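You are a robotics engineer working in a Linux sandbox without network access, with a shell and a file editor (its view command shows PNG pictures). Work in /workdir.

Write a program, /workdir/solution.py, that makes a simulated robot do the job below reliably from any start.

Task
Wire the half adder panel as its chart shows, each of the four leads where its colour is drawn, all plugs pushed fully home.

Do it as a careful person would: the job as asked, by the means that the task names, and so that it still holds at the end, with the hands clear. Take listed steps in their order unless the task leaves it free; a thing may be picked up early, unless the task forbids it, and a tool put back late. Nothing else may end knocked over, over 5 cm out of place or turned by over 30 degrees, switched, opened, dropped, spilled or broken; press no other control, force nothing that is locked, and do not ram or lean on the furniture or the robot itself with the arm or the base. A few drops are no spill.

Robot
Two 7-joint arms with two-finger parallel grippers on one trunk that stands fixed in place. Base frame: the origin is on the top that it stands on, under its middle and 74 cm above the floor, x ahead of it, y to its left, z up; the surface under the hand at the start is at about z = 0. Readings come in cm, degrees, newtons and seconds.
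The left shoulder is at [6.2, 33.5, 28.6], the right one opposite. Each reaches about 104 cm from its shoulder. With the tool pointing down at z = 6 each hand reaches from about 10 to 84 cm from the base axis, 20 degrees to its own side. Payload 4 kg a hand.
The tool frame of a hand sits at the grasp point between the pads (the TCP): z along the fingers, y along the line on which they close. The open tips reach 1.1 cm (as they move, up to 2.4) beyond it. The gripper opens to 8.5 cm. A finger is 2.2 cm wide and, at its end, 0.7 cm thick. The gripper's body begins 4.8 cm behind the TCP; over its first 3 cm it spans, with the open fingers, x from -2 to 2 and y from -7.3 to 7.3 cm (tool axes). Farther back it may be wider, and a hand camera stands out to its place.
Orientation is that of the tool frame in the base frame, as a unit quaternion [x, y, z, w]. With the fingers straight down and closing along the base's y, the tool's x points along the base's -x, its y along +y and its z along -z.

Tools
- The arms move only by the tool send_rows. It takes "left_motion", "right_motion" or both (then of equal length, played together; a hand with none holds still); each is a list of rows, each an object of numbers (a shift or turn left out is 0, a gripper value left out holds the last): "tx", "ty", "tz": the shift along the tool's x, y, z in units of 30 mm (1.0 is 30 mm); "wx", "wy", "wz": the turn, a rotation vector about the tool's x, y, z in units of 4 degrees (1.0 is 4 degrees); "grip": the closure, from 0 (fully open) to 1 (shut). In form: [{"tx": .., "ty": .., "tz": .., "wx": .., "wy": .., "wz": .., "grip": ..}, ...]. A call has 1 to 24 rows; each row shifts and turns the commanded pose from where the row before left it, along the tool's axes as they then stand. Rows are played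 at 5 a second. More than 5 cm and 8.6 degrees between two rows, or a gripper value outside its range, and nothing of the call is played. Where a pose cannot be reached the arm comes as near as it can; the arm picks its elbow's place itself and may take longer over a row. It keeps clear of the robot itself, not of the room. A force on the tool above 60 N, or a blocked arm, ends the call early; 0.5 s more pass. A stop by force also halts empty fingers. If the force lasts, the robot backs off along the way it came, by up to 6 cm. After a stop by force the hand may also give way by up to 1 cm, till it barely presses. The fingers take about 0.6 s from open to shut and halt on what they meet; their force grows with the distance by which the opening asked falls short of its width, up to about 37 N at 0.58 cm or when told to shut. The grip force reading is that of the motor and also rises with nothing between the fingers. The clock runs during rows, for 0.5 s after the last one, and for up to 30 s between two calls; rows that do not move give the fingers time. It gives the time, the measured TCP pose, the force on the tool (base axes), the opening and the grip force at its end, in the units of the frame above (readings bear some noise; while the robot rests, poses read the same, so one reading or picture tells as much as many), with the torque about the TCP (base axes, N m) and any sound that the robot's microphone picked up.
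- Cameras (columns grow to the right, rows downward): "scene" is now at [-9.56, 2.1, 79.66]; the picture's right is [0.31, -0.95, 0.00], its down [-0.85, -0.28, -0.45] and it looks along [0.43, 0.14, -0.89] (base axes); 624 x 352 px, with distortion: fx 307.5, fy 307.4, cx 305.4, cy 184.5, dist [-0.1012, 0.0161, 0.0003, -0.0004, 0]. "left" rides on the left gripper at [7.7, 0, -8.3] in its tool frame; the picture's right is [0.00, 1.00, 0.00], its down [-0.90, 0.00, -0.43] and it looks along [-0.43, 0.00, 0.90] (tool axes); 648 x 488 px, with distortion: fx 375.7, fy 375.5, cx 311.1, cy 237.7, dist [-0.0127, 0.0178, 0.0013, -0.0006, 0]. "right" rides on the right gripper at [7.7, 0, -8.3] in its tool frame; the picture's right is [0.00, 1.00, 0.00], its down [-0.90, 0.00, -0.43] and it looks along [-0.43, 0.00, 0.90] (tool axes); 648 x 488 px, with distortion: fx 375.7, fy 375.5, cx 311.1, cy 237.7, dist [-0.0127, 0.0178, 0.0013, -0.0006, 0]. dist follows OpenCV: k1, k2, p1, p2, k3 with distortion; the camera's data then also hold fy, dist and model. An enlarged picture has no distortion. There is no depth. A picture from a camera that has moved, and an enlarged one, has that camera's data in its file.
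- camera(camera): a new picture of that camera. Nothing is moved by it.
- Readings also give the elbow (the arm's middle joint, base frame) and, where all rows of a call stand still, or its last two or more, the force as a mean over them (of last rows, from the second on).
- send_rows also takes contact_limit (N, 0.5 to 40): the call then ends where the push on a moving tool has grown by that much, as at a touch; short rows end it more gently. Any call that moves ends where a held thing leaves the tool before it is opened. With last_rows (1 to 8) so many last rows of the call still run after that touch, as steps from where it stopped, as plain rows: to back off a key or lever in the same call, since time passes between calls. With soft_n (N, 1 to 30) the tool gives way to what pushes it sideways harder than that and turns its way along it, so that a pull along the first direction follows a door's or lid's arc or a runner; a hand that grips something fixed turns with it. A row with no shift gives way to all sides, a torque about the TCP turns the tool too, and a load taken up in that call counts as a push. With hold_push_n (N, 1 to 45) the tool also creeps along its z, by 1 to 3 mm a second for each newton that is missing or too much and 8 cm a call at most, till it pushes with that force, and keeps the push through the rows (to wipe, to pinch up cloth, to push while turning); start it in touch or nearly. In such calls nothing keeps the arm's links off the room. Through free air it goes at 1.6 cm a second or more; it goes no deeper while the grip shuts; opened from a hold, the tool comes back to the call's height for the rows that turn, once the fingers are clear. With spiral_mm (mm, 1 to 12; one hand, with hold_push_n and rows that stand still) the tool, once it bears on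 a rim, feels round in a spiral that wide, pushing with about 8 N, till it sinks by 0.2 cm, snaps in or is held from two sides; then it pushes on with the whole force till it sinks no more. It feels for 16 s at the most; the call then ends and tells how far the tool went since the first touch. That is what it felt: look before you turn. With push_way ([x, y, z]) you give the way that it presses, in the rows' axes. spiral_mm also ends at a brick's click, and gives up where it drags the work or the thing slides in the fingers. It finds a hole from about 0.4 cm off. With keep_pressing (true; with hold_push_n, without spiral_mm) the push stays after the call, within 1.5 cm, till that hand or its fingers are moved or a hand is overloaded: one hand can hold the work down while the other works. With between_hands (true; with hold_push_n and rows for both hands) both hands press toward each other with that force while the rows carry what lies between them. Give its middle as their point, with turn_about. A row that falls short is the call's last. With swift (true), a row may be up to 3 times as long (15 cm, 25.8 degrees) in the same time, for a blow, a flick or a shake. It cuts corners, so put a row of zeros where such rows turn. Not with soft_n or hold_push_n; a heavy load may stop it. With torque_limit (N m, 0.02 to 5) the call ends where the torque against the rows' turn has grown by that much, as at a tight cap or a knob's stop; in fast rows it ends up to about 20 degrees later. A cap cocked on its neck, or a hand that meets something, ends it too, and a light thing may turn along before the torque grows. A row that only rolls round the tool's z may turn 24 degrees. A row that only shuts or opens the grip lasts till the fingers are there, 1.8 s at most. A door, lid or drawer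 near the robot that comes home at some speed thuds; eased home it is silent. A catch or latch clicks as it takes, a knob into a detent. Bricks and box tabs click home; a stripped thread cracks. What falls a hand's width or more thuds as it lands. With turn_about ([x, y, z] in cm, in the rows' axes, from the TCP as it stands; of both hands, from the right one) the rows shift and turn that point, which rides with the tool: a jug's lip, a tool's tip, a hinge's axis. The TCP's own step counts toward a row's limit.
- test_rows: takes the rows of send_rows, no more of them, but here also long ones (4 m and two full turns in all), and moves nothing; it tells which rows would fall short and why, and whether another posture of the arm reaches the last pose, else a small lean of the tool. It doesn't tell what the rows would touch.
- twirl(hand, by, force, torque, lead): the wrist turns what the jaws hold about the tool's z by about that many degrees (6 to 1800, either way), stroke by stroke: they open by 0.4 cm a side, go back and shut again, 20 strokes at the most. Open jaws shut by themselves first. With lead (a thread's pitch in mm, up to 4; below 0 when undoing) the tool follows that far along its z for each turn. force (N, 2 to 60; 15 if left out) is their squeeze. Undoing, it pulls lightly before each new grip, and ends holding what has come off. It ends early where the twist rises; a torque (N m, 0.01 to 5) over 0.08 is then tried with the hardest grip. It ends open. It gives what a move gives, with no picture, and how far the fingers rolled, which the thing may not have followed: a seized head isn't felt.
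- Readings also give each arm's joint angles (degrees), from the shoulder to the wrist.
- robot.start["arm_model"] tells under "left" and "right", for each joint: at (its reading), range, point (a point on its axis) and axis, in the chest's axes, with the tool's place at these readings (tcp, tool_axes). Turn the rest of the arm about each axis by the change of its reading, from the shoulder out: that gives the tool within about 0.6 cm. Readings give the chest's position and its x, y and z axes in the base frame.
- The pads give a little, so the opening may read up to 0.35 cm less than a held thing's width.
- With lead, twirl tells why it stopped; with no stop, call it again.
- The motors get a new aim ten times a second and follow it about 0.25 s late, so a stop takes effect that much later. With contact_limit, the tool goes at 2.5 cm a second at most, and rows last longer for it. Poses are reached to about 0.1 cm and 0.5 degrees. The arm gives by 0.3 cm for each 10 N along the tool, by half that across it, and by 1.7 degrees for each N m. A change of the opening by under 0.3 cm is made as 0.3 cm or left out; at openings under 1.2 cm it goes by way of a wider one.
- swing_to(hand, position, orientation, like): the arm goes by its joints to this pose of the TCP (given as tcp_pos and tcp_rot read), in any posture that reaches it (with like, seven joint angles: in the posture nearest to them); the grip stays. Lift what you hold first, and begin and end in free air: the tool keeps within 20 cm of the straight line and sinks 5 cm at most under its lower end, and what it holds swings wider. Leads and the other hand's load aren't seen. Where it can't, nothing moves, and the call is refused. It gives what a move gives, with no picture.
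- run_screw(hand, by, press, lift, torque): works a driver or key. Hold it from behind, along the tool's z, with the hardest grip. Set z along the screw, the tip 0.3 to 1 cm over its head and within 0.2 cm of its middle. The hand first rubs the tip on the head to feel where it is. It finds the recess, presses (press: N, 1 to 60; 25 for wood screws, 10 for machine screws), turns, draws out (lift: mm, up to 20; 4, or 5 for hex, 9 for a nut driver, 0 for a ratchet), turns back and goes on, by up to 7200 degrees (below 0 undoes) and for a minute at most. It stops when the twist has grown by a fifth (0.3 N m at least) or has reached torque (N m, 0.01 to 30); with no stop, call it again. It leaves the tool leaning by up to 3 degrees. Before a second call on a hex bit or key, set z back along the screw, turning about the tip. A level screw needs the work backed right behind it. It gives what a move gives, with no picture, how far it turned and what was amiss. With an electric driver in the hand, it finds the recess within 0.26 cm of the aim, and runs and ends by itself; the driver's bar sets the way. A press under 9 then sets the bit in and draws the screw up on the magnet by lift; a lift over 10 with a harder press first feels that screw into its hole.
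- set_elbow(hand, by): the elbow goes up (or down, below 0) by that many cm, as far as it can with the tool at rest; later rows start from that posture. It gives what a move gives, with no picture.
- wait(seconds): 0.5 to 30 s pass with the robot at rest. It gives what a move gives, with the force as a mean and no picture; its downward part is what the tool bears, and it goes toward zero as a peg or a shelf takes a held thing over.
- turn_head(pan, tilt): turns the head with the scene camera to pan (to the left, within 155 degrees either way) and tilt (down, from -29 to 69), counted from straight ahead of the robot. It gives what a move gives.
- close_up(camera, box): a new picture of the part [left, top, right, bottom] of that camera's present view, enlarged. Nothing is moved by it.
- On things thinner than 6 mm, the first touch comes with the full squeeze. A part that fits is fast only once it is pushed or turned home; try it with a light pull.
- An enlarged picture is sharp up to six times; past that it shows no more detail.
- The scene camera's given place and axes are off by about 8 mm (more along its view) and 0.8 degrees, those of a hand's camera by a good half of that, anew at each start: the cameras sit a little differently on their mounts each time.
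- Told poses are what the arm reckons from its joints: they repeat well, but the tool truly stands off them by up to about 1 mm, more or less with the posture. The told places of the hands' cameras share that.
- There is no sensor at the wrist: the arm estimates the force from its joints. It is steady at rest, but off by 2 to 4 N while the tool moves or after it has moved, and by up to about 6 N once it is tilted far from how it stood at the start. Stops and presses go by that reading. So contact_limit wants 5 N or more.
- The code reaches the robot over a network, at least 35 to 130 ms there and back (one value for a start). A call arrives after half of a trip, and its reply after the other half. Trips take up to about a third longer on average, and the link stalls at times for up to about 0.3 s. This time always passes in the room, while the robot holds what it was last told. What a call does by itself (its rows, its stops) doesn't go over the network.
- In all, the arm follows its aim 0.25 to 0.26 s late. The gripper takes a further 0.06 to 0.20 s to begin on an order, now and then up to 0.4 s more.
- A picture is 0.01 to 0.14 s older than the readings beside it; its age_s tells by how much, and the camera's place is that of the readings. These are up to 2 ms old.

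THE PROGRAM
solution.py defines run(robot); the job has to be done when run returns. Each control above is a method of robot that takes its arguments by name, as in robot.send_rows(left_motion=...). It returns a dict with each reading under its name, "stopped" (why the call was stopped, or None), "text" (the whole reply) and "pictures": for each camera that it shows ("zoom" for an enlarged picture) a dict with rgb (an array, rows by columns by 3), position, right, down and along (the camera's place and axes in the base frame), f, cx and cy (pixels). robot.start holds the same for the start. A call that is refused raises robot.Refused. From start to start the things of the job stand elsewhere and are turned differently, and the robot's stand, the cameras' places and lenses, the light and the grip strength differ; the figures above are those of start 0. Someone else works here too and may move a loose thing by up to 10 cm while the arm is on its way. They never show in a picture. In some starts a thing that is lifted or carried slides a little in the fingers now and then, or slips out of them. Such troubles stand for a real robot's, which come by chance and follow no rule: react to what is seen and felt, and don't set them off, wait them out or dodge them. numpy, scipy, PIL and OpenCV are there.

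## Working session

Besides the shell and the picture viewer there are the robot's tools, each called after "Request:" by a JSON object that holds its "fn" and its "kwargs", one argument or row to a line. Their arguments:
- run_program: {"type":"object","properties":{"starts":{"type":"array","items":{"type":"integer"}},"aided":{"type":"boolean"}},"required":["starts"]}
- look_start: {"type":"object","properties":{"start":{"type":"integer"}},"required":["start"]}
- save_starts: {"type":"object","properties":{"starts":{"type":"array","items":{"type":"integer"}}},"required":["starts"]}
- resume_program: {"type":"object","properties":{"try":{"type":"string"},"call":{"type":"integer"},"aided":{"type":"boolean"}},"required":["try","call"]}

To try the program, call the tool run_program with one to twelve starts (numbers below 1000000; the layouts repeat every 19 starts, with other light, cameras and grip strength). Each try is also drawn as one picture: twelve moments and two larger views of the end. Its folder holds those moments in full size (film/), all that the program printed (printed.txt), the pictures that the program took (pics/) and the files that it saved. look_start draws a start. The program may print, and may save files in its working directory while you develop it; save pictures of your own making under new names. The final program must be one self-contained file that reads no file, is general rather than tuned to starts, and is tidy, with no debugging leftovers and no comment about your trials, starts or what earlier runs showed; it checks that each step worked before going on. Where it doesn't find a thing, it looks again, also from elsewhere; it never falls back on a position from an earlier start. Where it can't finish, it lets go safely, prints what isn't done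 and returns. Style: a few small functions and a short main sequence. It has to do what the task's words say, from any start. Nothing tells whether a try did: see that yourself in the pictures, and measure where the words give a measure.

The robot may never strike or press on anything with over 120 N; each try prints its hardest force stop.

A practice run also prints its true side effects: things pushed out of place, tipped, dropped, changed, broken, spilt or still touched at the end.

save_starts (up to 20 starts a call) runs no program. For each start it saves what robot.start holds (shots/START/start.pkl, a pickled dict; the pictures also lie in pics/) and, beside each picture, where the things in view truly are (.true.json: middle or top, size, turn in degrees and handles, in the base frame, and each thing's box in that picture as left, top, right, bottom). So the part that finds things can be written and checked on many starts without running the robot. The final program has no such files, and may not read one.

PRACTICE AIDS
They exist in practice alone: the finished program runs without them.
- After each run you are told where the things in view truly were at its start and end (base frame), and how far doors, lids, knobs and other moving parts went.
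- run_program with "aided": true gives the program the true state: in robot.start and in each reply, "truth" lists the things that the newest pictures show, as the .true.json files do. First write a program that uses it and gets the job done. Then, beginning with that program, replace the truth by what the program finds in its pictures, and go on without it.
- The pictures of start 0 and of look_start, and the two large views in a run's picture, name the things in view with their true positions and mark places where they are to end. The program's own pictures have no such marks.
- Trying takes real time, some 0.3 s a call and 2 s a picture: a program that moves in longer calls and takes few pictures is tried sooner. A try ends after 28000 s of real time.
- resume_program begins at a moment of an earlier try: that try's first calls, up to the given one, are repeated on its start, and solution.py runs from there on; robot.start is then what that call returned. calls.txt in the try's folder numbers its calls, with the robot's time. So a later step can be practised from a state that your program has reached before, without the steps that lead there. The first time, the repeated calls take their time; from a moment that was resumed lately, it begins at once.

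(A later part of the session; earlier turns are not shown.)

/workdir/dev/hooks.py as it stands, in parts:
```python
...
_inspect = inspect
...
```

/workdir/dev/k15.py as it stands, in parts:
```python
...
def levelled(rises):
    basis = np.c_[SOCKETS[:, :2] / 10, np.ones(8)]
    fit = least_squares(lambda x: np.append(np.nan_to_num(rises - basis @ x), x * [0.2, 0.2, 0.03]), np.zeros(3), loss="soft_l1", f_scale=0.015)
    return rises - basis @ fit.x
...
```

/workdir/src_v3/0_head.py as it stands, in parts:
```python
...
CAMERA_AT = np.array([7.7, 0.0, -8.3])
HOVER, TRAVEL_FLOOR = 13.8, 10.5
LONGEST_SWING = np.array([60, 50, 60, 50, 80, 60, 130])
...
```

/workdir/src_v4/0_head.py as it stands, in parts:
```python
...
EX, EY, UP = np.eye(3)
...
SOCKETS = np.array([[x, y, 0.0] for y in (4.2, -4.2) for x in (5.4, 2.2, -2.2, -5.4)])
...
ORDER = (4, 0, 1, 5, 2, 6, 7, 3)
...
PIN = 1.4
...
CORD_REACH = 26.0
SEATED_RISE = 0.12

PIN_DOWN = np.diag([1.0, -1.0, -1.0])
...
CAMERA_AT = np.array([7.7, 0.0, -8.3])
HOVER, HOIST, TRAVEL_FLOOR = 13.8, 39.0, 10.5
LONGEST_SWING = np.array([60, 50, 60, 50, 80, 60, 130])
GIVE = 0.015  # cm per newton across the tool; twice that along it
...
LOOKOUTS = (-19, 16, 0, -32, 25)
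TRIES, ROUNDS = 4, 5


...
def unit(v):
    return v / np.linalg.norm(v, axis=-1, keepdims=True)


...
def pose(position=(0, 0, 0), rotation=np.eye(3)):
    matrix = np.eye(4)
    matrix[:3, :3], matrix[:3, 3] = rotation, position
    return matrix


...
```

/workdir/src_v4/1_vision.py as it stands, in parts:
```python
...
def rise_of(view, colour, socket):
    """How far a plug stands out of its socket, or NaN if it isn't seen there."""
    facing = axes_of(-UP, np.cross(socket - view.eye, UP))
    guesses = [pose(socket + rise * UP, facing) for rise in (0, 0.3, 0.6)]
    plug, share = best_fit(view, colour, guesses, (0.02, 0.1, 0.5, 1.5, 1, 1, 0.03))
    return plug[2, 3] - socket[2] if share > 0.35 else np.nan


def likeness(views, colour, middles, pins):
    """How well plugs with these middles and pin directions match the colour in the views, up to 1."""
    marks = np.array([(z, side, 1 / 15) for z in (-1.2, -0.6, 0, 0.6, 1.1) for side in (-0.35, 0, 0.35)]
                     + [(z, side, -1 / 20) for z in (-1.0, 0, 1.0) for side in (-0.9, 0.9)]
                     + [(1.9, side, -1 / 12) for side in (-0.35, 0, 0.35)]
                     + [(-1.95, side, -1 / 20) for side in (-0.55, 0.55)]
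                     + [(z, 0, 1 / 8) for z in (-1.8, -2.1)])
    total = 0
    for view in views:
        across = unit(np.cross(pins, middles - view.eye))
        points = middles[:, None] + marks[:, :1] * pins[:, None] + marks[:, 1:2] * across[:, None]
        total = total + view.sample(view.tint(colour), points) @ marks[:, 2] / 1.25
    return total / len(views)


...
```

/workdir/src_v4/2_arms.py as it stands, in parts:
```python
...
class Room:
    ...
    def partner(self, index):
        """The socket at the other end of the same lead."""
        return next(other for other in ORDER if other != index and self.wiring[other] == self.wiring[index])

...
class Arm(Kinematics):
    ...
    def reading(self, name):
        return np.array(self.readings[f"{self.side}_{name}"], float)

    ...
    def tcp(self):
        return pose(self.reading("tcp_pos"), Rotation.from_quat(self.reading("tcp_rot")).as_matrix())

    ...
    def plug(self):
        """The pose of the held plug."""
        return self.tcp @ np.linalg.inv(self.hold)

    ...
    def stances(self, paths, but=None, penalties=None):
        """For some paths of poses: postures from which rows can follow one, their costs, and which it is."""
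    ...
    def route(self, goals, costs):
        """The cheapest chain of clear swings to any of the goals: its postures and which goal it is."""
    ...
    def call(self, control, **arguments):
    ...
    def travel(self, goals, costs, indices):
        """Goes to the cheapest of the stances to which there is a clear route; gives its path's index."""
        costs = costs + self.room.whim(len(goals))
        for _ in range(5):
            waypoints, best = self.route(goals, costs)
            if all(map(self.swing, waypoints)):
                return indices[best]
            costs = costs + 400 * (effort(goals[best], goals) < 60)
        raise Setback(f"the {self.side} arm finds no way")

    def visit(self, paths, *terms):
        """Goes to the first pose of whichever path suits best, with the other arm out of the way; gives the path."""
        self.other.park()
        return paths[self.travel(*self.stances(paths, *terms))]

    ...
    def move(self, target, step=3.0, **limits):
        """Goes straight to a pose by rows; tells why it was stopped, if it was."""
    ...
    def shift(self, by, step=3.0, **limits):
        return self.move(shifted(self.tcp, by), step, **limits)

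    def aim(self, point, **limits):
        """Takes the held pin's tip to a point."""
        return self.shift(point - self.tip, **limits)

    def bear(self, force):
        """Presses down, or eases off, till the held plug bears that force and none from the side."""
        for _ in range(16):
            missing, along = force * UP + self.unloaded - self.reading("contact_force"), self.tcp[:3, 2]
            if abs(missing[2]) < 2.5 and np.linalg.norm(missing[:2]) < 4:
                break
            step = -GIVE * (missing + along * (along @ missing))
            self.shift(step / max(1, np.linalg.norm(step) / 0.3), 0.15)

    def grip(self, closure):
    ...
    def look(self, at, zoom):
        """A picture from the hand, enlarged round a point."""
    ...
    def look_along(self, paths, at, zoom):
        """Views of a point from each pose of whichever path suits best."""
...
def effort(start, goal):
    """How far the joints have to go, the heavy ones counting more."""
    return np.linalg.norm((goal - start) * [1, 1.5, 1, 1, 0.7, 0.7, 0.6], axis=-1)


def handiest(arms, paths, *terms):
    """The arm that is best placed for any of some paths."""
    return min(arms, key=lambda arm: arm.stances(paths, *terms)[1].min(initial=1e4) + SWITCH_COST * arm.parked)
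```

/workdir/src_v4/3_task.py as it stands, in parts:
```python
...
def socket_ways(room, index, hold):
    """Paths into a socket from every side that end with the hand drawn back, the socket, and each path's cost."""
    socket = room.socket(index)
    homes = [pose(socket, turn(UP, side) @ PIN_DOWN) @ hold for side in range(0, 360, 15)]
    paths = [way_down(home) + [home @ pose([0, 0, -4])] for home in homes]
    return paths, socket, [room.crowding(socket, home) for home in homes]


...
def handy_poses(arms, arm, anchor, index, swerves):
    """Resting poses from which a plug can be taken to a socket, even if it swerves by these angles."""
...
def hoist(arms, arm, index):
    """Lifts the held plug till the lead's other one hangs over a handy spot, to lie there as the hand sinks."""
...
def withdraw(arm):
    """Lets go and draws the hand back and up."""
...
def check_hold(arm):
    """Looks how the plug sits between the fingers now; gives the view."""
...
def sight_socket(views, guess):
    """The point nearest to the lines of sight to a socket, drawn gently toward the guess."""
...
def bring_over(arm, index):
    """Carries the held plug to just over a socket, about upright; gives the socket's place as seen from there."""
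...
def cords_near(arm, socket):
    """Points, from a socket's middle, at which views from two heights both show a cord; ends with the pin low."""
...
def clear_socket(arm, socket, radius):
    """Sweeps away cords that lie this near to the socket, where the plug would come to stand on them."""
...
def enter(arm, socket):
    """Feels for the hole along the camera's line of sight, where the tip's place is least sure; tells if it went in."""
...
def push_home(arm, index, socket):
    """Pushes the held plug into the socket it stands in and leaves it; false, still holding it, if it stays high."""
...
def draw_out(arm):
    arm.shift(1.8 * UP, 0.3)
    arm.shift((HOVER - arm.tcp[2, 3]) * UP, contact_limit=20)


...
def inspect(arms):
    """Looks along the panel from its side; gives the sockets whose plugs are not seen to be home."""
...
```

```bash
cd /workdir; cat src/3_task.py
```

```text
# ---------------------------------------------------------------- getting to know the bench

def viewpoint(point, distance, yaw, lean=0.0):
    """The tool's pose from which the camera sees a point clear of the fingers, leaning from straight above."""
    rotation = turn(UP, yaw) @ turn(EY, 191.5 + lean)
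    return pose(point - rotation @ (CAMERA_AT + distance * turn(EY, -11.5) @ UP), rotation)


def scene_pictures(robot):
    yield robot.camera(camera="scene")["pictures"]["scene"]
    for pan, tilt in ((10, 55), (35, 60), (-10, 60), (20, 45)):
        robot.turn_head(pan=pan, tilt=tilt)
        yield robot.camera(camera="scene")["pictures"]["scene"]


def locate_panel(robot, arms):
    for picture in scene_pictures(robot):
        panel = find_panel(View(picture))
        if panel is not None:
            return panel
        for arm in arms:
            arm.shift(5 * UP - 2 * EX)
    raise Setback("the panel was not found")


def learn_wiring(robot, room):
    """Notes where the chart stands and the colour that it draws at each socket."""
    for picture in scene_pictures(robot):
        panel = find_panel(View(picture))
        chart = panel is not None and read_chart(View(picture, white_of(View(picture), panel)), panel)
        if chart:
            room.chart, room.wiring = shifted(chart[0], -panel[:3, 3] * [1, 1, 0]), chart[1]
            return
    raise Setback("the chart could not be read")


def calibrate(arm):
    """Finds how the hand's camera really sits, and the panel's exact place; tells whether that worked."""
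    room, views = arm.room, []
    for lean in (15, -15, 15, 0, -15, 15, 0):
        targets = [viewpoint(room.panel[:3, 3], 25, yaw, lean) for yaw in range(0, 360, 15)]
        paths = [[target @ pose([0, side, 0]) for side in (-6, 6)] for target in targets
                 if all(target[:3, 1] @ view.hand[:3, 1] < 0.6 for view in views[-4:])]
        with suppress(Setback):
            views += arm.look_along(paths, room.panel[:3, 3], 1.3)
            found = len(views) >= 6 and fit_mount(views, room.panel)
            if found:
                arm.mount, room.panel = found
                arm.white = white_of(views[-1], room.panel)
                return True
    return False


def look_down(arms, spot, zoom):
    """Three views of a spot from above, taken by the handier arm."""
    above = np.clip(spot, [17, -99, 0], arms[0].room.panel[:3, 3] + [8, 19, 0])
    paths = [[viewpoint(above + size * corner, 42, yaw, lean) for corner in circle(3)] for size in (-6, 6)
             for yaw in (-105, -90, -75, 75, 90, 105) for lean in (-10, 0, 10)]
    return handiest(arms, paths).look_along(paths, spot, zoom)


def examine(arms, spot):
    """Looks closely round a spot and notes the exact poses of the loose plugs there."""
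    views = look_down(arms, spot, 3.5)
    for colour in HUES:
        fits = [fit_plug(views, colour, rough) for rough in find_plugs(views, colour)[:4]]
        arms[0].room.note(views, colour, [settled(plug, views[0].eye) for plug, shares in fits if np.median(shares) > 0.4])


def search(arms, colour):
    """The loose plugs of one colour, looked for first where that lead was last seen."""
    room = arms[0].room
    middle = room.panel[:3, 3] * [1, 1, 0]
    last = np.mean([plug[1, 3] - middle[1] for plug in room.loose[colour]] or LOOKOUTS[:1])
    for x, y in product((-6, 3), sorted(LOOKOUTS, key=lambda y: abs(y - np.clip(1.3 * last, -19, 16)))):
        room.views = look_down(arms, middle + [x, y, 0], 1)
        for name in HUES:
            room.note(room.views, name, find_plugs(room.views, name))
        rough, looked_at = list(room.loose[colour]), []
        for spot in [place(plug, MIDDLE) for plug in rough[:3]]:
            if all(np.linalg.norm(spot - other) > 4.5 for other in looked_at):
                examine(arms, spot)
                looked_at.append(spot)
        plugs = [plug for plug in room.loose[colour] if not any(plug is other for other in rough)]
        if plugs:
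            return plugs
    raise Setback(f"no loose {colour} plug was found")


# ---------------------------------------------------------------- taking a plug and laying it down

def grasp(tilt, flipped=False, roll=0.0, depth=0.5):
    """The tool's pose in the plug's frame, leaning from square to the plug toward its cord.

    The fingertips reach past the plug's axis by depth.
    """
    rotation = turn(EY, tilt - 90) @ turn(UP, 180 * flipped)
    tip = FINGER_TIP @ rotation.T
    return pose(rotation=turn(UP, roll)) @ pose([-depth - tip[:, 0].min(), 0, -1.37 - tip[:, 2].mean()], rotation)


def way_down(low):
    return [shifted(low, share * max(HOVER - low[2, 3], 8) * UP) for share in (1, 0.6, 0.25, 0)]


def pick_paths(plug, holds):
    """Two ways to the plug for each hold; they begin a little aside, where the camera gets a second view."""
    paths = [way_down(plug @ hold) for hold in holds]
    return [[path[0] @ pose([-3.5, side, -3.0])] + path for path in paths for side in (-4, 4)]


def socket_ways(room, index, hold):
    """Paths into a socket from every side that end with the hand drawn back, the socket, and each path's cost."""
    socket = room.socket(index)
    homes = [pose(socket, turn(UP, side) @ PIN_DOWN) @ hold for side in range(0, 360, 15)]
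    paths = [way_down(home) + [home @ pose([0, 0, -4])] for home in homes]
    return paths, socket, [room.crowding(socket, home) for home in homes]


def rolls(plug):
    """From which sides a plug may be taken: from above if it lies, from all round if it stands."""
    return range(0, 360, 30) if abs(plug[2, 2]) > 0.6 else [0]


def plan_pick(arms, plugs, index):
    """The best arm, plug, holds and stances from which the plug can go straight on into the socket, or None."""
    plans = []
    for arm in sorted(arms, key=lambda arm: arm.parked):
        for tilt, penalty in ((45, 0), (50, 10), (40, 25)):
            ends, end_costs, _ = arm.stances(*socket_ways(arm.room, index, grasp(tilt)))
            for plug in plugs if len(ends) else []:
                holds = [grasp(tilt, roll=roll) for roll in rolls(plug)]
                goals, costs, indices = arm.stances(pick_paths(plug, holds), plug[:3, 3])
                costs = 3 * (costs + (end_costs + effort(goals[:, None], ends)).min(1))
                total = (costs + effort(arm.q, goals)).min(initial=np.inf) / 3 + penalty + SWITCH_COST * arm.parked
                plans.append((total, arm, plug, holds, (goals, costs, indices)))
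        if min([plan[0] for plan in plans], default=np.inf) < 2 * SWITCH_COST:
            break
    return best_of(plans)


def plan_rescue(arms, plugs):
    """Like plan_pick, but with any hold that will lift one of the plugs."""
    plans = []
    for arm, plug in product(arms, plugs):
        holds = [grasp(tilt, flipped, roll, 0.3) for tilt in (30, 15, 0, -15, -30, -45) for flipped in (False, True)
                 for roll in {*rolls(plug), -15, 15}]
        goals, costs, indices = arm.stances(pick_paths(plug, holds), plug[:3, 3])
        costs = costs + 200 * np.abs([hold[0, 1] for hold in holds])[indices // 2]
        total = (costs + effort(arm.q, goals) / 3).min(initial=np.inf) + SWITCH_COST * arm.parked
        plans.append((total, arm, plug, holds, (goals, 3 * costs, indices)))
    return best_of(plans)


def best_of(plans):
    plans = [plan for plan in plans if plan[0] < np.inf]
    return min(plans, key=lambda plan: plan[0] + 2 * plan[1].room.whim(1))[1:] if plans else None


def close_in(arm, colour, plug, hold):
    """Comes down to just over a plug, looking at it on the way; gives its pose as seen last."""
    views = [arm.look(place(plug, MIDDLE), 2.5)]
    for stage, limits in ((0, {}), (2, {"contact_limit": 12})):
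        if arm.move(way_down(plug @ hold)[stage], **limits):
            raise Setback("something is in the way above the plug")
        views.append(arm.look(place(plug, MIDDLE), 2.2))
        seen, shares = fit_plug(views, colour, plug, (0.2, 0.5, 0.5, 8, 2, 1, 0.03))
        if shares[1:].min() < 0.3 or np.linalg.norm(seen[:3, 2] - plug[:3, 2]) > 0.25:
            raise Setback(f"the {colour} plug is not where it was seen")
        plug = seen if abs(seen[2, 2]) > 0.6 else settled(seen, views[-1].eye)
    return plug


def pick(colour, arm, plug, holds, stances):
    """Takes a loose plug and lifts it."""
    arm.other.park()
    hold = holds[arm.travel(*stances) // 2]
    known, plug = plug, close_in(arm, colour, plug, hold)
    if arm.move(plug @ hold, 0.3, contact_limit=8):
        arm.shift(0.1 * UP)
    for _ in range(2):
        held = np.linalg.inv(arm.tcp) @ plug
        if np.linalg.norm(np.linalg.inv(held)[:3, 3] - hold[:3, 3]) > 0.55:
            raise Setback("the fingers did not get round the plug")
        arm.grip(1.0)
        if arm.has_plug:
            break
        arm.grip(JAWS_OPEN)
        arm.shift(0.3 * UP)
    else:
        raise Setback("the fingers did not close on the plug alone")
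    # The pads centre the plug and turn two of its flats toward themselves.
    face, pin = held[:3, 3] * [1, 0, 1], unit(held[:3, 2] * [1, 0, 1])
    arm.lead, arm.hold = colour, np.linalg.inv(pose(face, axes_of(pin, pin[0] * EY)))
    if arm.move(way_down(arm.tcp)[0], contact_limit=20) or not arm.has_plug:
        raise Setback("the plug did not come up with the hand")
    arm.room.loose[colour] = [other for other in arm.room.loose[colour] if other is not known]


def resting_poses(arm, anchor):
    """Poses for a plug on free table; first those that are near the hand and point away from the panel."""
    room, rods = arm.room, arm.room.rods()
    middle = room.panel[:3, 3] * [1, 1, 0]
    spots = middle + np.mgrid[-22:9:3, -31:26:3, 0.6:1].T.reshape(-1, 3)
    plugs = [lying_pose(spot, pin) for spot, pin in product(spots, circle(12))
             if anchor is None or np.linalg.norm(spot - 1.5 * pin - anchor) < CORD_REACH - 2]
    plugs.sort(key=lambda plug: np.linalg.norm(plug[:2, 3] - arm.tcp[:2, 3]) - 20 * unit(plug[:3, 3] - middle) @ plug[:3, 2]
               + 0.1 * room.whim(1))
    for plug in plugs:
        patch = place(plug, np.mgrid[-0.3:0, -2:2.1:0.25, -4:1.6:0.25].T.reshape(-1, 3))
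        if room.distance(patch + UP, rods).min() > 1.2:
            yield plug, room.is_bare(patch)


def handy_poses(arms, arm, anchor, index, swerves):
    """Resting poses from which a plug can be taken to a socket, even if it swerves by these angles."""
    takers = [each for each in arms if len(each.stances(*socket_ways(arm.room, index, grasp(45)))[0])]

    def is_handy(plug):
        return any(each.stances(pick_paths(plug, [grasp(45)]))[1].min(initial=np.inf) < 60 for each in takers)

    for plug, bare in resting_poses(arm, anchor):
        if (bare or len(swerves) < 2) and all(is_handy(plug @ pose(rotation=turn(EX, angle))) for angle in swerves):
            yield plug


def lay_down(arms, arm, index):
    """Lays the held plug where it is easy to take, else on any free spot, else on what is under it."""
    low = shifted(arm.tcp, -arm.tcp[2, 3] * UP)
    for swerves in ((0, 20, -20), (0,), ()):
        paths = (way_down(plug @ arm.hold) for plug in handy_poses(arms, arm, arm.room.anchor(arm.lead), index, swerves))
        with suppress(Setback):
            low = arm.visit(list(islice((path for path in paths if len(arm.stances([path])[0])), 6)))[-1]
            break
    if arm.has_plug:
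        arm.move(shifted(low, 0.1 * UP), contact_limit=8)
    withdraw(arm)


def hoist(arms, arm, index):
    """Lifts the held plug till the lead's other one hangs over a handy spot, to lie there as the hand sinks."""
    room, socket = arm.room, arm.room.socket(index)
    turns = [path[0][:3, :3] for path in socket_ways(room, index, arm.hold)[0]]
    room.loose[arm.lead] = []
    for swerves in ((0, 25, -25), (0,), ()):
        for plug in handy_poses(arms, arm, socket, room.partner(index), swerves):
            if unit(plug[:2, 3] - socket[:2]) @ plug[:2, 2] > 0.9:
                arm.visit([[pose(plug[:3, 3] + HOIST * UP, rotation)] for rotation in turns])
                room.loose[arm.lead] = [plug]
                return


def withdraw(arm):
    """Lets go and draws the hand back and up."""
    arm.lead = None
    arm.grip(JAWS_OPEN)
    if arm.tcp[2, 3] < HOVER - 2:
        arm.move(arm.tcp @ pose([0, 0, -4]), contact_limit=12)
        arm.shift((HOVER + 1 - arm.tcp[2, 3]) * UP)


def fetch(arms, index):
    """Takes a loose plug so that it can go into the socket, first getting it to lie handier if need be; gives the arm."""
    room = arms[0].room
    colour, partner = room.wiring[index], room.partner(index)
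    for _ in range(4):
        plugs = search(arms, colour)
        if plan := plan_pick(arms, plugs, index):
            pick(colour, *plan)
            return plan[0]
        if plan := plan_rescue(arms, plugs):
            pick(colour, *plan)
            lay_down(arms, plan[0], index)
        elif partner in room.seated:
            arm = take_seated(arms, partner)
            draw_out(arm)
            hoist(arms, arm, partner)
            insert(arm, partner)
    raise Setback(f"no {colour} plug lies so that it can be plugged in")


# ---------------------------------------------------------------- plugging in

def check_hold(arm):
    """Looks how the plug sits between the fingers now; gives the view."""
    if not arm.has_plug:
        raise Setback("the plug has slipped from the fingers")
    view = arm.look(place(arm.plug, 0.6 * UP), 3.2)
    arm.hold = np.linalg.inv(fit_held(view, arm.lead, arm.plug)) @ arm.tcp
    return view


def sight_socket(views, guess):
    """The point nearest to the lines of sight to a socket, drawn gently toward the guess."""
    weights = np.diag([0.02, 0.02, 0.3])
    pulls = weights @ guess
    for view in views:
        middle = socket_middle(view, guess)
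        if middle is not None:
            ray = unit(middle - view.eye)
            across = np.eye(3) - np.outer(ray, ray)
            weights, pulls = weights + across, pulls + across @ middle
    return np.linalg.solve(weights, pulls)


def bring_over(arm, index):
    """Carries the held plug to just over a socket, about upright; gives the socket's place as seen from there."""
    for _ in range(2):
        arm.visit(*socket_ways(arm.room, index, arm.hold))
        check_hold(arm)
        if -arm.plug[2, 2] > np.cos(np.radians(9)):
            break
    socket = arm.room.socket(index)
    views = [arm.look(socket, 3)]
    arm.aim(socket + 2.2 * UP, contact_limit=12)
    return sight_socket(views + [arm.look(socket, 3)], socket)


def cords_near(arm, socket):
    """Points, from a socket's middle, at which views from two heights both show a cord; ends with the pin low."""
    around = (np.arange(0.1, 2, 0.1)[:, None, None] * circle(48)).reshape(-1, 3)
    for height in (2.2, 0.4):
        arm.aim(socket + height * UP, contact_limit=12)
        view = arm.look(socket, 3) if height > 1 else check_hold(arm)
        points = socket + around + 0.17 * UP
        # The socket's shiny middle mirrors the plugs nearby.
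        behind = around + (points - view.eye) * [1, 1, 0] * 0.17 / (view.eye[2] - socket[2])
        around = around[(view.sample(view.tint(), points) > 0.5) & (np.linalg.norm(behind, axis=1) > 0.42)]
    return around


def sweep(arm, socket, cord):
    """Pushes a cord away from a socket with the pin, lowered on the barest side."""
    ways, at = circle(16), arm.tcp[:3, 3] + socket + 0.1 * UP - arm.tip
    fits = np.cumprod([arm.has_room(at + reach * ways) for reach in (-1.1, 1.2, 1.8, 2.4, 3.0)], 0).sum(0)
    gaps = np.linalg.norm(cord + 1.1 * ways[:, None], axis=-1).min(1)
    best = np.argmax(np.minimum(gaps, 0.9) + 0.15 * fits + 0.3 * RANDOM.random(len(ways)) + 9 * (fits > 1))
    if fits[best] > 1:
        for height, reach in ((0.8, 0), (0.8, -1.1), (0.08, -1.1), (0.08, 0.6 * fits[best]), (1.0, 0.6 * fits[best])):
            arm.aim(socket + height * UP + reach * ways[best], contact_limit=8)


def clear_socket(arm, socket, radius):
    """Sweeps away cords that lie this near to the socket, where the plug would come to stand on them."""
    for sweeps_left in (2, 1, 0):
        cord = cords_near(arm, socket)
        if np.sum(np.linalg.norm(cord, axis=1) < radius) < 4 or not sweeps_left:
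            return
        sweep(arm, socket, cord)


def enter(arm, socket):
    """Feels for the hole along the camera's line of sight, where the tip's place is least sure; tells if it went in."""
    ahead = unit(arm.plug[:3, 0] * [1, 1, 0])
    for offset in (0, 0, 0.17, -0.17, 0.34, -0.34):
        for height in (0.3, 0.2):
            arm.aim(socket + height * UP + offset * ahead, contact_limit=12)
        arm.unloaded = arm.reading("contact_force")
        arm.shift(-0.85 * UP, 0.07, contact_limit=11)
        if arm.tip[2] < socket[2] - 0.24:
            arm.shift((arm.tip - place(arm.plug, MIDDLE)) * [1, 1, 0])
            return True
        arm.shift(0.6 * UP)
        check_hold(arm)
    return False


def grip_standing(arm, face):
    """Closes the open fingers on a plug that stands in a socket; tells whether they hold it."""
    arm.hold = grasp(np.degrees(np.arcsin(-arm.tcp[2, 2])))
    arm.move(pose(face, axes_of(-UP, arm.tcp[:3, 1])) @ arm.hold, contact_limit=12)
    arm.unloaded = arm.reading("contact_force")
    arm.grip(1.0)
    return arm.has_plug


def push_home(arm, index, socket):
    """Pushes the held plug into the socket it stands in and leaves it; false, still holding it, if it stays high."""
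    arm.heard, rise = "", PIN
    for force in (26, 30, 34):
        arm.bear(force)
        arm.bear(0)
        felt = 0 if "snap" in arm.heard else arm.plug[2, 3] - socket[2]
        arm.grip(JAWS_OPEN)
        before, rise = rise, np.nan_to_num(rise_of(arm.look(socket + 1.5 * UP, 2.2), arm.lead, socket), nan=felt)
        # A plug that can't be gripped again is left to the last inspection.
        if rise < SEATED_RISE or not grip_standing(arm, socket + rise * UP):
            arm.room.seated.add(index)
            withdraw(arm)
            return True
        if before - rise < 0.05:
            break
    return False


def draw_out(arm):
    arm.shift(1.8 * UP, 0.3)
    arm.shift((HOVER - arm.tcp[2, 3]) * UP, contact_limit=20)


def insert(arm, index):
    """Plugs the held plug in; where it won't go home, draws it and comes again, from another side if there is one."""
    for radius in (0.7, 1.1, 1.6):
        socket = bring_over(arm, index)
        clear_socket(arm, socket, radius)
        if enter(arm, socket) and push_home(arm, index, socket):
            return
        draw_out(arm)
        arm.room.setbacks += 1
    raise Setback("the plug does not go home")


def take_seated(arms, index):
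    """Grips the plug that stands in a socket; gives the arm."""
    room = arms[0].room
    ways = socket_ways(room, index, grasp(45))
    arm = handiest(arms, *ways)
    arm.move(arm.visit(*ways)[-1], contact_limit=12)
    if not grip_standing(arm, room.socket(index)):
        if arm.reading("gripper_width") < 1:
            room.seated.remove(index)
        raise Setback("the fingers did not close on a plug in the socket")
    room.seated.remove(index)
    arm.lead = room.wiring[index]
    return arm


def plug_in(arms, index):
    """Gets a plug home in a socket: the one that stands there already, or else a loose one."""
    room = arms[0].room
    if index in room.seated:
        arm = take_seated(arms, index)
        if push_home(arm, index, room.socket(index)):
            return
        draw_out(arm)
    else:
        arm = fetch(arms, index)
        other_end = room.loose[arm.lead]
        if other_end and room.anchor(arm.lead) is None and not plan_pick(arms, other_end, room.partner(index)):
            hoist(arms, arm, index)
    insert(arm, index)


def recover(arms, index):
    """After a setback: lays down what a hand still holds and takes the hands up."""
    for arm in arms:
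        with suppress(Setback):
            if arm.lead and arm.has_plug:
                if arm.tcp[2, 3] < HOVER - 2:
                    draw_out(arm)
                lay_down(arms, arm, index)
            elif not arm.parked:
                withdraw(arm)


def wire(arms, index):
    """Plugs one socket, and starts over in another way after a setback."""
    room = arms[0].room
    for room.setbacks in range(TRIES):
        try:
            plug_in(arms, index)
            break
        except Setback as setback:
            print(f"{SOCKET_NAMES[index]}: {setback}")
            recover(arms, index)
    room.setbacks = 0


def inspect(arms):
    """Looks along the panel from its side; gives the sockets whose plugs are not seen to be home."""
    room = arms[0].room
    middle = room.panel[:3, 3] + 1.5 * UP
    paths = [[viewpoint(middle, 28, yaw + swerve, lean) for swerve in (-16, 0, 16)]
             for yaw in (-105, -90, -75, 75, 90, 105) for lean in (-48, -40, 40)]
    rises = np.ma.masked_invalid([[rise_of(view, room.wiring[index], room.socket(index)) for index in ORDER]
                                  for view in handiest(arms, paths).look_along(paths, middle, 2.4)])
    # What all plugs share in one view is the camera's error.
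    rises = np.ma.median(rises - np.ma.median(rises, 1).clip(-0.2, 0.2)[:, None], 0).filled(PIN)
    return [index for index, rise in zip(ORDER, rises) if rise > SEATED_RISE or index not in room.seated]


# ---------------------------------------------------------------- the job

def get_ready(robot, arms):
    """Finds the panel and reads the chart; gives the arms that can work at the panel."""
    room = arms[0].room
    room.panel = locate_panel(robot, arms)
    for arm in arms:
        arm.grip(JAWS_OPEN)
        arm.park()
    learn_wiring(robot, room)
    workers = [arm for arm in arms if calibrate(arm)]
    if not workers:
        raise Setback("neither hand's camera could make out the sockets")
    return workers


def run(robot):
    readings, room, undone = dict(robot.start), Room(), ORDER
    arms = [Arm(robot, side, readings, room) for side in ("left", "right")]
    arms[0].other, arms[1].other = arms[1], arms[0]
    try:
        workers = get_ready(robot, arms)
        for _ in range(ROUNDS):
            for index in undone:
                wire(workers, index)
            undone = inspect(workers)
            if not undone:
                break
        for arm in arms:
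            arm.park()
    except Setback as setback:
        print(f"Stopped: {setback}")
    print(f"Not seen to be home: {', '.join(SOCKET_NAMES[i] for i in undone)}" if undone else "All eight plugs are home.")
```

```bash
cd /workdir; cat build.sh dev/hooks.py dev/k15.py dev/sum.sh dev/lib.py
```

```text
#!/bin/sh
cd /workdir
if [ "$1" = final ]; then cat src/*.py > solution.py; else cat src/*.py dev/hooks.py $1 > solution.py; fi
python -c "import ast;ast.parse(open('solution.py').read())"; wc -l solution.py


# ================================================================ development hooks
import pickle, time, os
np.set_printoptions(precision=2, suppress=True, linewidth=200)
DEV = dict(n=0, truth=None, clock=0, t0=time.time())
_print = print
def log(*a):
    with open('log.txt', 'a') as f: _print('[%5.0f|%4.0f]' % (DEV['clock'], time.time() - DEV['t0']), *a, file=f)
def print(*a):
    _print(str(a[0])[:100])
    with open('log.txt', 'a') as f: _print(*a, file=f)
LIMIT = 1700
def restore(robot, run, n, colour=None):
    import types
    start = pickle.load(open('/workdir/shots/%s/start.pkl' % run.split('start')[1], 'rb'))
    now = dict(robot.start); readings = dict(start); room = Room()
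    fake = types.SimpleNamespace(start=start)
    arms = [Arm(fake, side, readings, room) for side in ('left', 'right')]
    arms[0].other, arms[1].other = arms[1], arms[0]
    readings.update(now); readings.update(robot.wait(seconds=0.5))
    for k in range(1, n + 1):
        m = pickle.load(open('/workdir/runs/%s/v%03d.pkl' % (run, k), 'rb'))
        arm = arms[m['side'] == 'right']; arm.mount, arm.white = m['mount'], m['white']
    room.panel, room.chart, room.seated = m['panel'], m['chart'], set(m['seated']); room.wiring = 'red yellow blue green red blue yellow green'.split()
    for a in arms: a.robot = robot; a.parked = a.tcp[2, 3] > 60
    DEV.update(room=room, colour=colour)
    if colour:
        arm.lead, arm.hold = colour, grasp(45)
        for _ in range(2): check_hold(arm)
    return arms, arm, room
def desc(p):
    a = p[:3, 2]; return f"c={place(p,[0,0,-1.1])} yaw={(np.degrees(np.arctan2(a[1],a[0]))+90+180)%360-180:.1f} tilt={np.degrees(np.arccos(np.clip(-a[2],-1,1))):.1f}"
def truth_near(colour, p=None):
    T = [t for t in (DEV['truth'] or []) if t['name'] == colour + ' banana plug']
    if p is not None: T = sorted(T, key=lambda t: np.linalg.norm(t['centre'] - place(p, [0, 0, -1.1])))[:1]
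    return ' TRUE ' + '; '.join(f"{t['centre']} {t['yaw']} {t['tilt']}" for t in T) if T else ''
_call = Arm.call
def call(self, control, **k):
    try: r = _call(self, control, **k)
    except Setback as e: log('NOTE refused', str(e)[:60], self.q.round(), np.round(k.get('like', 0))); raise
    DEV['clock'] = self.readings.get('clock', 0)
    if DEV['clock'] > LIMIT: raise SystemExit('time cap')
    if r.get('truth') is not None: DEV['truth'] = r['truth']
    DEV['calls'] = DEV.get('calls', 0) + 1
    if r.get('stopped'): log('  STOP', self.side, control, r['stopped'][:150], self.q, self.tcp[:3, 3])
    if control == 'swing_to':
        d = np.abs(self.q - k['like']).max()
        if d > 8: log('  swing off', np.array(k['like']), self.q)
    for line in r.get('text', '').split('\n'):
        if 'out of reach' in line or 'sound' in line or 'heard' in line: log('  TEXT', line[:200], r.get('heard'))
    return r
Arm.call = call
_look = Arm.look
def look(self, at, zoom):
    DEV['room'] = self.room; v = _look(self, at, zoom); DEV['n'] += 1; v.name = 'v%03d' % DEV['n']
    pic = dict(v.picture); pic.pop('rgb')
    cv2.imwrite(v.name + '.png', v.picture['rgb'][..., ::-1], [cv2.IMWRITE_PNG_COMPRESSION, 1])
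    pickle.dump(dict(pic=pic, white=self.white, hand=self.tcp, mount=self.mount, truth=DEV['truth'], panel=self.room.panel,
                     chart=self.room.chart, seated=set(self.room.seated), side=self.side), open(v.name + '.pkl', 'wb'))
    return v
Arm.look = look
_travel = Arm.travel
def travel(self, goals, costs, indices):
    i = _travel(self, goals, costs, indices); log(' travel', self.side, 'n', len(goals), 'i', i, 'q', self.q.round(), 'tcp', self.tcp[:3, 3].round(1)); return i
Arm.travel = travel
_grip = Arm.grip
def grip(self, c):
    _grip(self, c); w = self.reading('gripper_width')
    if c > 0.9: log(' grip', w, self.reading('gripper_force'), 'F', self.reading('contact_force'), 'tcp', self.tcp[:3, 3])
    return w
Arm.grip = grip
DEPTH = [0]
_fit_plug = fit_plug
def fit_plug(views, colour, guess, *a, **k):
    p, s = _fit_plug(views, colour, guess, *a, **k)
    if not DEPTH[0] and (a or colour == DEV.get('colour')):
        d = np.linalg.inv(guess) @ p
        log(' fit', [v.name for v in views], np.array(s), desc(p), 'd', d[:3, 3], Rotation.from_matrix(d[:3, :3]).as_rotvec(degrees=True)[:2].round(1), truth_near(colour, p))
    return p, s
_find_plugs = find_plugs
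def find_plugs(views, colour):
    DEPTH[0] += 1
    try: f = _find_plugs(views, colour)
    finally: DEPTH[0] -= 1
    g = [p for p in f if DEV['room'].is_loose(p)]
    if g and views[0].focal[0] < 400 and colour == DEV.get('colour'): log(' find', views[0].name, colour, [desc(p) for p in g], truth_near(colour))
    return f
find_plugs = find_plugs
def traced(name, show=lambda r: '', before=None):
    f = globals()[name]
    def g(*a, **k):
        if before: log(name, before(*a, **k))
        r = f(*a, **k)
        if show: log(' ' + name + ' ->', show(r))
        return r
    globals()[name] = g
traced('locate_panel', lambda r: r[:3, 3])
traced('learn_wiring', None)
traced('fit_mount', lambda r: r and (r[0][:3, 3], Rotation.from_matrix(r[0][:3, :3]).as_rotvec(degrees=True), r[1][:3, 3], np.degrees(r[1][1, 0]).round(2)))
traced('plug_in', None, lambda arms, i: (DEV.update(colour=arms[0].room.wiring[i]), f'======== {DEV["colour"]} {i} cpu {time.process_time():.0f}')[1])
traced('plan_pick', lambda r: r and (r[0].side, desc(r[1])))
traced('plan_rescue', lambda r: r and (r[0].side, desc(r[1])))
traced('lay_down', None, lambda *a: '')
traced('take_seated', None, lambda arms, i: 'NOTE %d' % i)
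traced('draw_out', None, lambda *a: 'NOTE')
traced('sweep', None, lambda arm, seat, cord: 'NOTE %.2f' % np.linalg.norm(cord, axis=1).min())
traced('sight_socket', lambda r: r)
_hoist = hoist
def hoist(arms, arm, index):
    log('hoist NOTE'); _hoist(arms, arm, index); log(' hoisted', [desc(p) for p in arm.room.loose[arm.lead]])
def quiet(f, *a):
    DEPTH[0] += 1
    try: return f(*a)
    finally: DEPTH[0] -= 1
_fit_held = fit_held
def fit_held(view, colour, guess):
    p = quiet(_fit_held, view, colour, guess); ih = np.linalg.inv(view.hand)
    log(' held', view.name, desc(p), 'pitch %.1f' % np.degrees(np.arcsin(p[:3, 2] @ unit((p[:3, 3] - view.eye) * [1, 1, 0]))), 'd', (np.linalg.inv(guess) @ p)[:3, 3], truth_near(colour, p))
    return p
def true_rise(colour, socket):
    T = [t for t in (DEV['truth'] or []) if t['name'] == colour + ' banana plug' and np.linalg.norm((t['centre'] - socket)[:2]) < 1]
    return T[0]['centre'][2] - 4.5 if T else np.nan
_rise_of = rise_of
def rise_of(view, colour, socket):
    r = quiet(_rise_of, view, colour, socket)
    if DEV.get('rises') is not None: DEV['rises'].append((r, true_rise(colour, socket)))
    else: log('NOTE rise %.2f (%.1f)' % (r, true_rise(colour, socket)), view.name)
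    return r
_inspect = inspect
def inspect(arms):
    log('inspect'); DEV['rises'] = []
    try: r = _inspect(arms)
    finally: R, DEV['rises'] = np.array(DEV['rises']), None
    log(' rises', 'v%03d' % DEV['n'], '\n', R[:, 0].reshape(-1, 8), '\n  true', R[-8:, 1]); log('NOTE undone', r, 'true', np.round(R[-8:, 1], 1))
    return r
_enter = enter
def enter(arm, socket):
    r = _enter(arm, socket); log(' entered', r, (arm.tip - socket), 'F', arm.reading('contact_force') - arm.unloaded); return r
_withdraw = withdraw
def withdraw(arm):
    if arm.lead is not None: log(' release', desc(arm.plug), 'F', arm.reading('contact_force'))
    _withdraw(arm); log(' withdrawn F', arm.reading('contact_force'))
_bear = Arm.bear
def bear(arm, force):
    n = DEV['calls']; _bear(arm, force); log(' bear', force, 'n', DEV['calls'] - n, 'F', arm.reading('contact_force') - arm.unloaded, 'tcp', arm.tcp[:3, 3]) if force else None
Arm.bear = bear
import sys,re; sys.path.insert(0,'dev')
from lib import *
W='red yellow blue green red blue yellow green'.split()
def ro(view,colour,socket,slack,rolls,nose=False):
    facing = axes_of(-UP, np.cross(socket - view.eye, UP))
    guesses = [pose(socket + rise * UP, facing@turn(UP,r)) for rise in (0, 0.4) for r in rolls]
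    plug, share = best_fit(view, colour, guesses, slack,nose)
    return plug[2, 3] - socket[2] if share > (0.2 if nose else 0.35) else np.nan
def levelled(rises):
    basis = np.c_[SOCKETS[:, :2] / 10, np.ones(8)]
    fit = least_squares(lambda x: np.append(np.nan_to_num(rises - basis @ x), x * [0.2, 0.2, 0.03]), np.zeros(3), loss="soft_l1", f_scale=0.015)
    return rises - basis @ fit.x
S={0:198,13:209,15:239,18:198,2:173,6:202}
for k in (dict(slack=(0.02, 0.1, 0.5, 1.5, 1, 1, 0.03),rolls=(0,)),dict(slack=(0.02, 0.1, 0.5, 1, 1, 20, 0.02),rolls=(0,22)),dict(slack=(0.02, 0.1, 0.5, 0.5, 0.3, 20, 0.01),rolls=(0,22))):
    print(k)
    for s,n in S.items():
        V=[load('017_start%d/'%s if 0 else '017_start%d'%s,n-j) for j in range(3)]
        R=np.array([levelled(np.array([ro(v,W[i],place(v.meta['panel'],SOCKETS[i]),**k) for i in range(8)])) for v in V])
        T=[min((t for t in truths(V[0],W[i])),key=lambda t:np.linalg.norm(t['centre']-place(V[0].meta['panel'],SOCKETS[i])))['centre'][2] for i in range(8)]
        print(s,np.nanmedian(R,0).round(2),np.nonzero(np.array(T)>4.55)[0],np.isnan(R).sum(),'sd %.3f'%np.nanmedian(np.nanstd(R,0)))
#!/bin/sh
# short digest of a run's log
for d in "$@"; do f=$d/log.txt; [ -f $f ] || f=$d/printed.txt; echo "--- $d"
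grep -E "plug_in|^[A-Z]|STOP|TEXT|lay_down|inspect|NOTE" $f | sed -E 's/^\[ *([0-9]+)\| *[0-9]+\] +/\1 /; s/plug_in ======== /\n/; s/ cpu [0-9]+//; s/STOP (left|right) (send_rows|swing_to) stopped( in row [0-9]+)? \((left|right) hand\): /STOP /; s/the force on the tool changed by as much as was asked.*/touch/; s/TEXT heard: ([a-z]+) .*/\1/; s/; the commanded.*//' | sed -E "s/NOTE refused.*/ref/; s/NOTE //; s/ NOTE//; s/ v[0-9]+$//; s/TEXT (left|right) hand out of reach.*/reach/" | cut -c1-90 | tr '\n' '|' | sed -E 's/[0-9]+ \|([a-z]+ [0-9])/\n\1/g'; echo; done
import glob, pickle, json, time, sys
exec(''.join(open(f).read() for f in sorted(glob.glob('/workdir/src/*.py'))))
np.set_printoptions(precision=2, suppress=True, linewidth=180)
def hand_of(s, h): return pose(s[h + '_tcp_pos'], Rotation.from_quat(s[h + '_tcp_rot']).as_matrix())
def draw(view, plugs, zoom=1, gamma=0.7):
    im = (255 * np.clip(view.picture['rgb'] / 255, 0, 1) ** gamma).astype(np.uint8)
    im = cv2.resize(im, None, fx=zoom, fy=zoom, interpolation=cv2.INTER_CUBIC)
    px = lambda P: ((view.pixels(P) + 0.5) * zoom - 0.5)
    for p in plugs:
        h = cv2.convexHull(px(place(p, BODY)).astype(np.float32))
        cv2.polylines(im, [(h * 16).astype(np.int32)], True, (0, 255, 255), 1, cv2.LINE_AA, 4)
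        a, b = (px(place(p, [[0, 0, 0], [0, 0, PIN]])) * 16).astype(int)
        cv2.line(im, tuple(a), tuple(b), (255, 0, 255), 1, cv2.LINE_AA, 4)
    return im
def sheet(ims, cols, name='/workdir/pics/m.png'):
    h, w = max(i.shape[0] for i in ims), max(i.shape[1] for i in ims)
    W = np.zeros((h * -(-len(ims) // cols), w * cols, 3), np.uint8)
    for k, i in enumerate(ims): W[h * (k // cols):h * (k // cols) + i.shape[0], w * (k % cols):w * (k % cols) + i.shape[1]] = i
    cv2.imwrite(name, W[..., ::-1])
def desc(p):
    a = p[:3, 2]; return f"c={place(p,[0,0,-1.1])} yaw={(np.degrees(np.arctan2(a[1],a[0]))+90+180)%360-180:.1f} tilt={np.degrees(np.arccos(-a[2])):.1f}"
def load(run, n):
    d = sorted(glob.glob(f'/workdir/runs/{run}*'), key=len)[0] + '/v%03d' % n
    m = pickle.load(open(d + '.pkl', 'rb')); pic = dict(m['pic'], rgb=cv2.imread(d + '.png')[..., ::-1].copy())
    v = View(pic, m['white'], m['hand'], m['mount']); v.meta = m; v.name = 'v%03d' % n
    return v
def truths(v, colour): return [t for t in (v.meta['truth'] or []) if t['name'] == colour + ' banana plug']
def truth_pose(t):
    a=np.radians(t['yaw']-90); ph=np.radians(t['tilt']); pin=np.array([np.cos(a)*np.sin(ph),np.sin(a)*np.sin(ph),-np.cos(ph)])
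    return lying_pose(np.array(t['centre'])+1.1*pin,pin)
```

```bash
cd /workdir; python - <<'EOF'
import re
def sub(f, a, b):
    s = open(f).read(); assert s.count(a) == 1, (f, a, s.count(a)); open(f, 'w').write(s.replace(a, b))
H, V, A, T = ['src/' + n for n in ('0_head.py', '1_vision.py', '2_arms.py', '3_task.py')]
sub(H, "SEATED_RISE = 0.12\n", "")
sub(H, "HOVER, HOIST, TRAVEL_FLOOR = 13.8, 39.0, 10.5", "HOVER, TRAVEL_FLOOR = 13.8, 10.5")
sub(H, "TRIES, ROUNDS = 4, 5\n", '''TRIES = 4
# Each push on a plug in newtons, with how far the plug may still seem to stand out after it.
PUSHES = ((33, 0.07), (36, 0.1), (39, 0.12))
# The same allowance for each inspection of the whole panel.
ALLOWANCES = (0.035, 0.06, 0.09, 0.12, 0.12)
''')
sub(A, '''        for _ in range(5):
            waypoints, best = self.route(goals, costs)
            if all(map(self.swing, waypoints)):
                return indices[best]
            costs = costs + 400 * (effort(goals[best], goals) < 60)
''', '''        for refusals in range(1, 11):
            waypoints, best = self.route(goals, costs)
            if all(map(self.swing, waypoints)):
                return indices[best]
            costs = costs + 80 * (effort(goals[best], goals) < 40)
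            if refusals % 3 == 0:
                self.shift(2 * UP, contact_limit=12)
''')
sub(A, '''        for _ in range(16):
            missing, along = force * UP + self.unloaded - self.reading("contact_force"), self.tcp[:3, 2]
            if abs(missing[2]) < 2.5 and np.linalg.norm(missing[:2]) < 4:
                break
            step = -GIVE * (missing + along * (along @ missing))
            self.shift(step / max(1, np.linalg.norm(step) / 0.3), 0.15)
''', '''        for _ in range(12):
            missing, along = force * UP + self.unloaded - self.reading("contact_force"), self.tcp[:3, 2]
            if np.linalg.norm(missing) < 4.5:
                break
            step = -1.2 * GIVE * (missing + along * (along @ missing))
            self.shift(step / max(1, np.linalg.norm(step) / 0.4), 0.15)
''')
sub(V, '''def likeness(''', '''def levelled(rises):
    """The rises of all plugs in one view, less the plane that they share, which is the camera's error."""
    plane = np.c_[SOCKETS[:, :2] / 10, np.ones(len(SOCKETS))]
    fit = least_squares(lambda x: np.append(np.nan_to_num(rises - plane @ x), x * [0.2, 0.2, 0.03]), np.zeros(3),
                        loss="soft_l1", f_scale=0.015)
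    return rises - plane @ fit.x


def likeness(''')
s = open(T).read()
a, b = s.index('def hoist('), s.index('def withdraw(')
s = s[:a] + '''def hoist(arms, arm, index):
    """Lifts the held plug till the lead's other one hangs over a handy spot, and lets that down there."""
    room, socket = arm.room, arm.room.socket(index)
    turns = [path[0][:3, :3] for path in socket_ways(room, index, arm.hold)[0]]
    room.loose[arm.lead] = []
    for swerves in ((0, 25, -25), (0,), ()):
        # The plug comes down on its pin and falls over toward the hand, which leaves for the socket.
        plugs = list(islice((plug for plug in handy_poses(arms, arm, socket, room.partner(index), swerves)
                             if unit(plug[:2, 3] - socket[:2]) @ plug[:2, 2] > 0.9), 4))
        paths = [[pose(plug[:3, 3] + share * (socket - plug[:3, 3]) + height * UP, rotation)
                  for share, height in ((0, 33), (0, 25.5), (0.35, 17.5))] for plug in plugs for rotation in turns]
        with suppress(Setback):
            chosen = arm.travel(*arm.stances(paths))
            arm.call("wait", seconds=2)
            for target in paths[chosen][1:]:
                arm.move(target, 1.0)
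            room.loose[arm.lead] = [plugs[chosen // len(turns)]]
            return


''' + s[b:]
a, b = s.index('def bring_over('), s.index('def cords_near(')
s = s[:a] + '''def bring_over(arm, index, shunned):
    """Carries the held plug to just over a socket, about upright; gives the socket's place as seen from there.

    If it can, the hand avoids pointing the shunned way.
    """
    for _ in range(2):
        paths, socket, costs = socket_ways(arm.room, index, arm.hold)
        arm.visit(paths, socket, [cost + 300 * (path[0][:3, 2] @ shunned > 0.9) for path, cost in zip(paths, costs)])
        check_hold(arm)
        if -arm.plug[2, 2] > np.cos(np.radians(9)):
            break
    views = [arm.look(socket, 3)]
    arm.aim(socket + 2.2 * UP, contact_limit=12)
    return sight_socket(views + [arm.look(socket, 3)], socket)


''' + s[b:]
open(T, 'w').write(s)
sub(T, "    for force in (26, 30, 34):\n", "    for force, allowance in PUSHES:\n")
sub(T, "if rise < SEATED_RISE or not", "if rise < allowance or not")
sub(T, "        if before - rise < 0.05:\n", "        if rise > max(0.15, before - 0.05):\n")
sub(T, '''    """Plugs the held plug in; where it won't go home, draws it and comes again, from another side if there is one."""
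    for radius in (0.7, 1.1, 1.6):
        socket = bring_over(arm, index)
        clear_socket(arm, socket, radius)
        if enter(arm, socket) and push_home(arm, index, socket):
            return
        draw_out(arm)
        arm.room.setbacks += 1
''', '''    """Plugs the held plug in; where it won't go home, draws it and comes again from another side."""
    shunned = np.zeros(3)
    for failures in range(2):
        socket = bring_over(arm, index, shunned)
        clear_socket(arm, socket, min(0.7 + 0.45 * (failures + arm.room.setbacks), 1.6))
        if enter(arm, socket) and push_home(arm, index, socket):
            return
        draw_out(arm)
        shunned = arm.tcp[:3, 2]
''')
sub(T, "def inspect(arms):", "def inspect(arms, allowance):")
sub(T, '''    rises = np.ma.masked_invalid([[rise_of(view, room.wiring[index], room.socket(index)) for index in ORDER]
                                  for view in handiest(arms, paths).look_along(paths, middle, 2.4)])
    # What all plugs share in one view is the camera's error.
    rises = np.ma.median(rises - np.ma.median(rises, 1).clip(-0.2, 0.2)[:, None], 0).filled(PIN)
    return [index for index, rise in zip(ORDER, rises) if rise > SEATED_RISE or index not in room.seated]
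''', '''    rises = [levelled([rise_of(view, colour, room.socket(index)) for index, colour in enumerate(room.wiring)])
             for view in handiest(arms, paths).look_along(paths, middle, 2.4)]
    rises = np.ma.median(np.ma.masked_invalid(rises), 0).filled(PIN)
    return [index for index in ORDER if rises[index] > allowance or index not in room.seated]
''')
sub(T, "        for _ in range(ROUNDS):\n", "        for allowance in ALLOWANCES:\n")
sub(T, "undone = inspect(workers)", "undone = inspect(workers, allowance)")
D = 'dev/hooks.py'
sub(D, "def inspect(arms):", "def inspect(arms, allowance):")
sub(D, "r = _inspect(arms)", "r = _inspect(arms, allowance)")
sub(D, "'\\n  true', R[-8:, 1])", "'\\n  lev', np.nanmedian([levelled(x) for x in R[:, 0].reshape(-1, 8)], 0).round(3), '\\n  true', R[-8:, 1])")
sub(D, "LIMIT = 1700", "LIMIT = 2600")
EOF
./build.sh; ls runs | tail -12; ls runs/017_start0 | head -20; cat runs/017_start0/printed.txt | tail -30
```

```text
1487 solution.py
014_start6
014_start8
015_start0
016_start0
017_start0
017_start13
017_start15
017_start18
017_start2
017_start6
018_start18
018_start6
calls.txt
film
film.png
log.txt
pics
printed.txt
solution.py
v001.pkl
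v001.png
v002.pkl
v002.png
v003.pkl
v003.png
v004.pkl
v004.png
v005.pkl
v005.png
v006.pkl
v006.png
v007.pkl
A upper: the fingers did not close on the plug alone
AND upper: the yellow plug is not where it was seen
All eight plugs are home.
```

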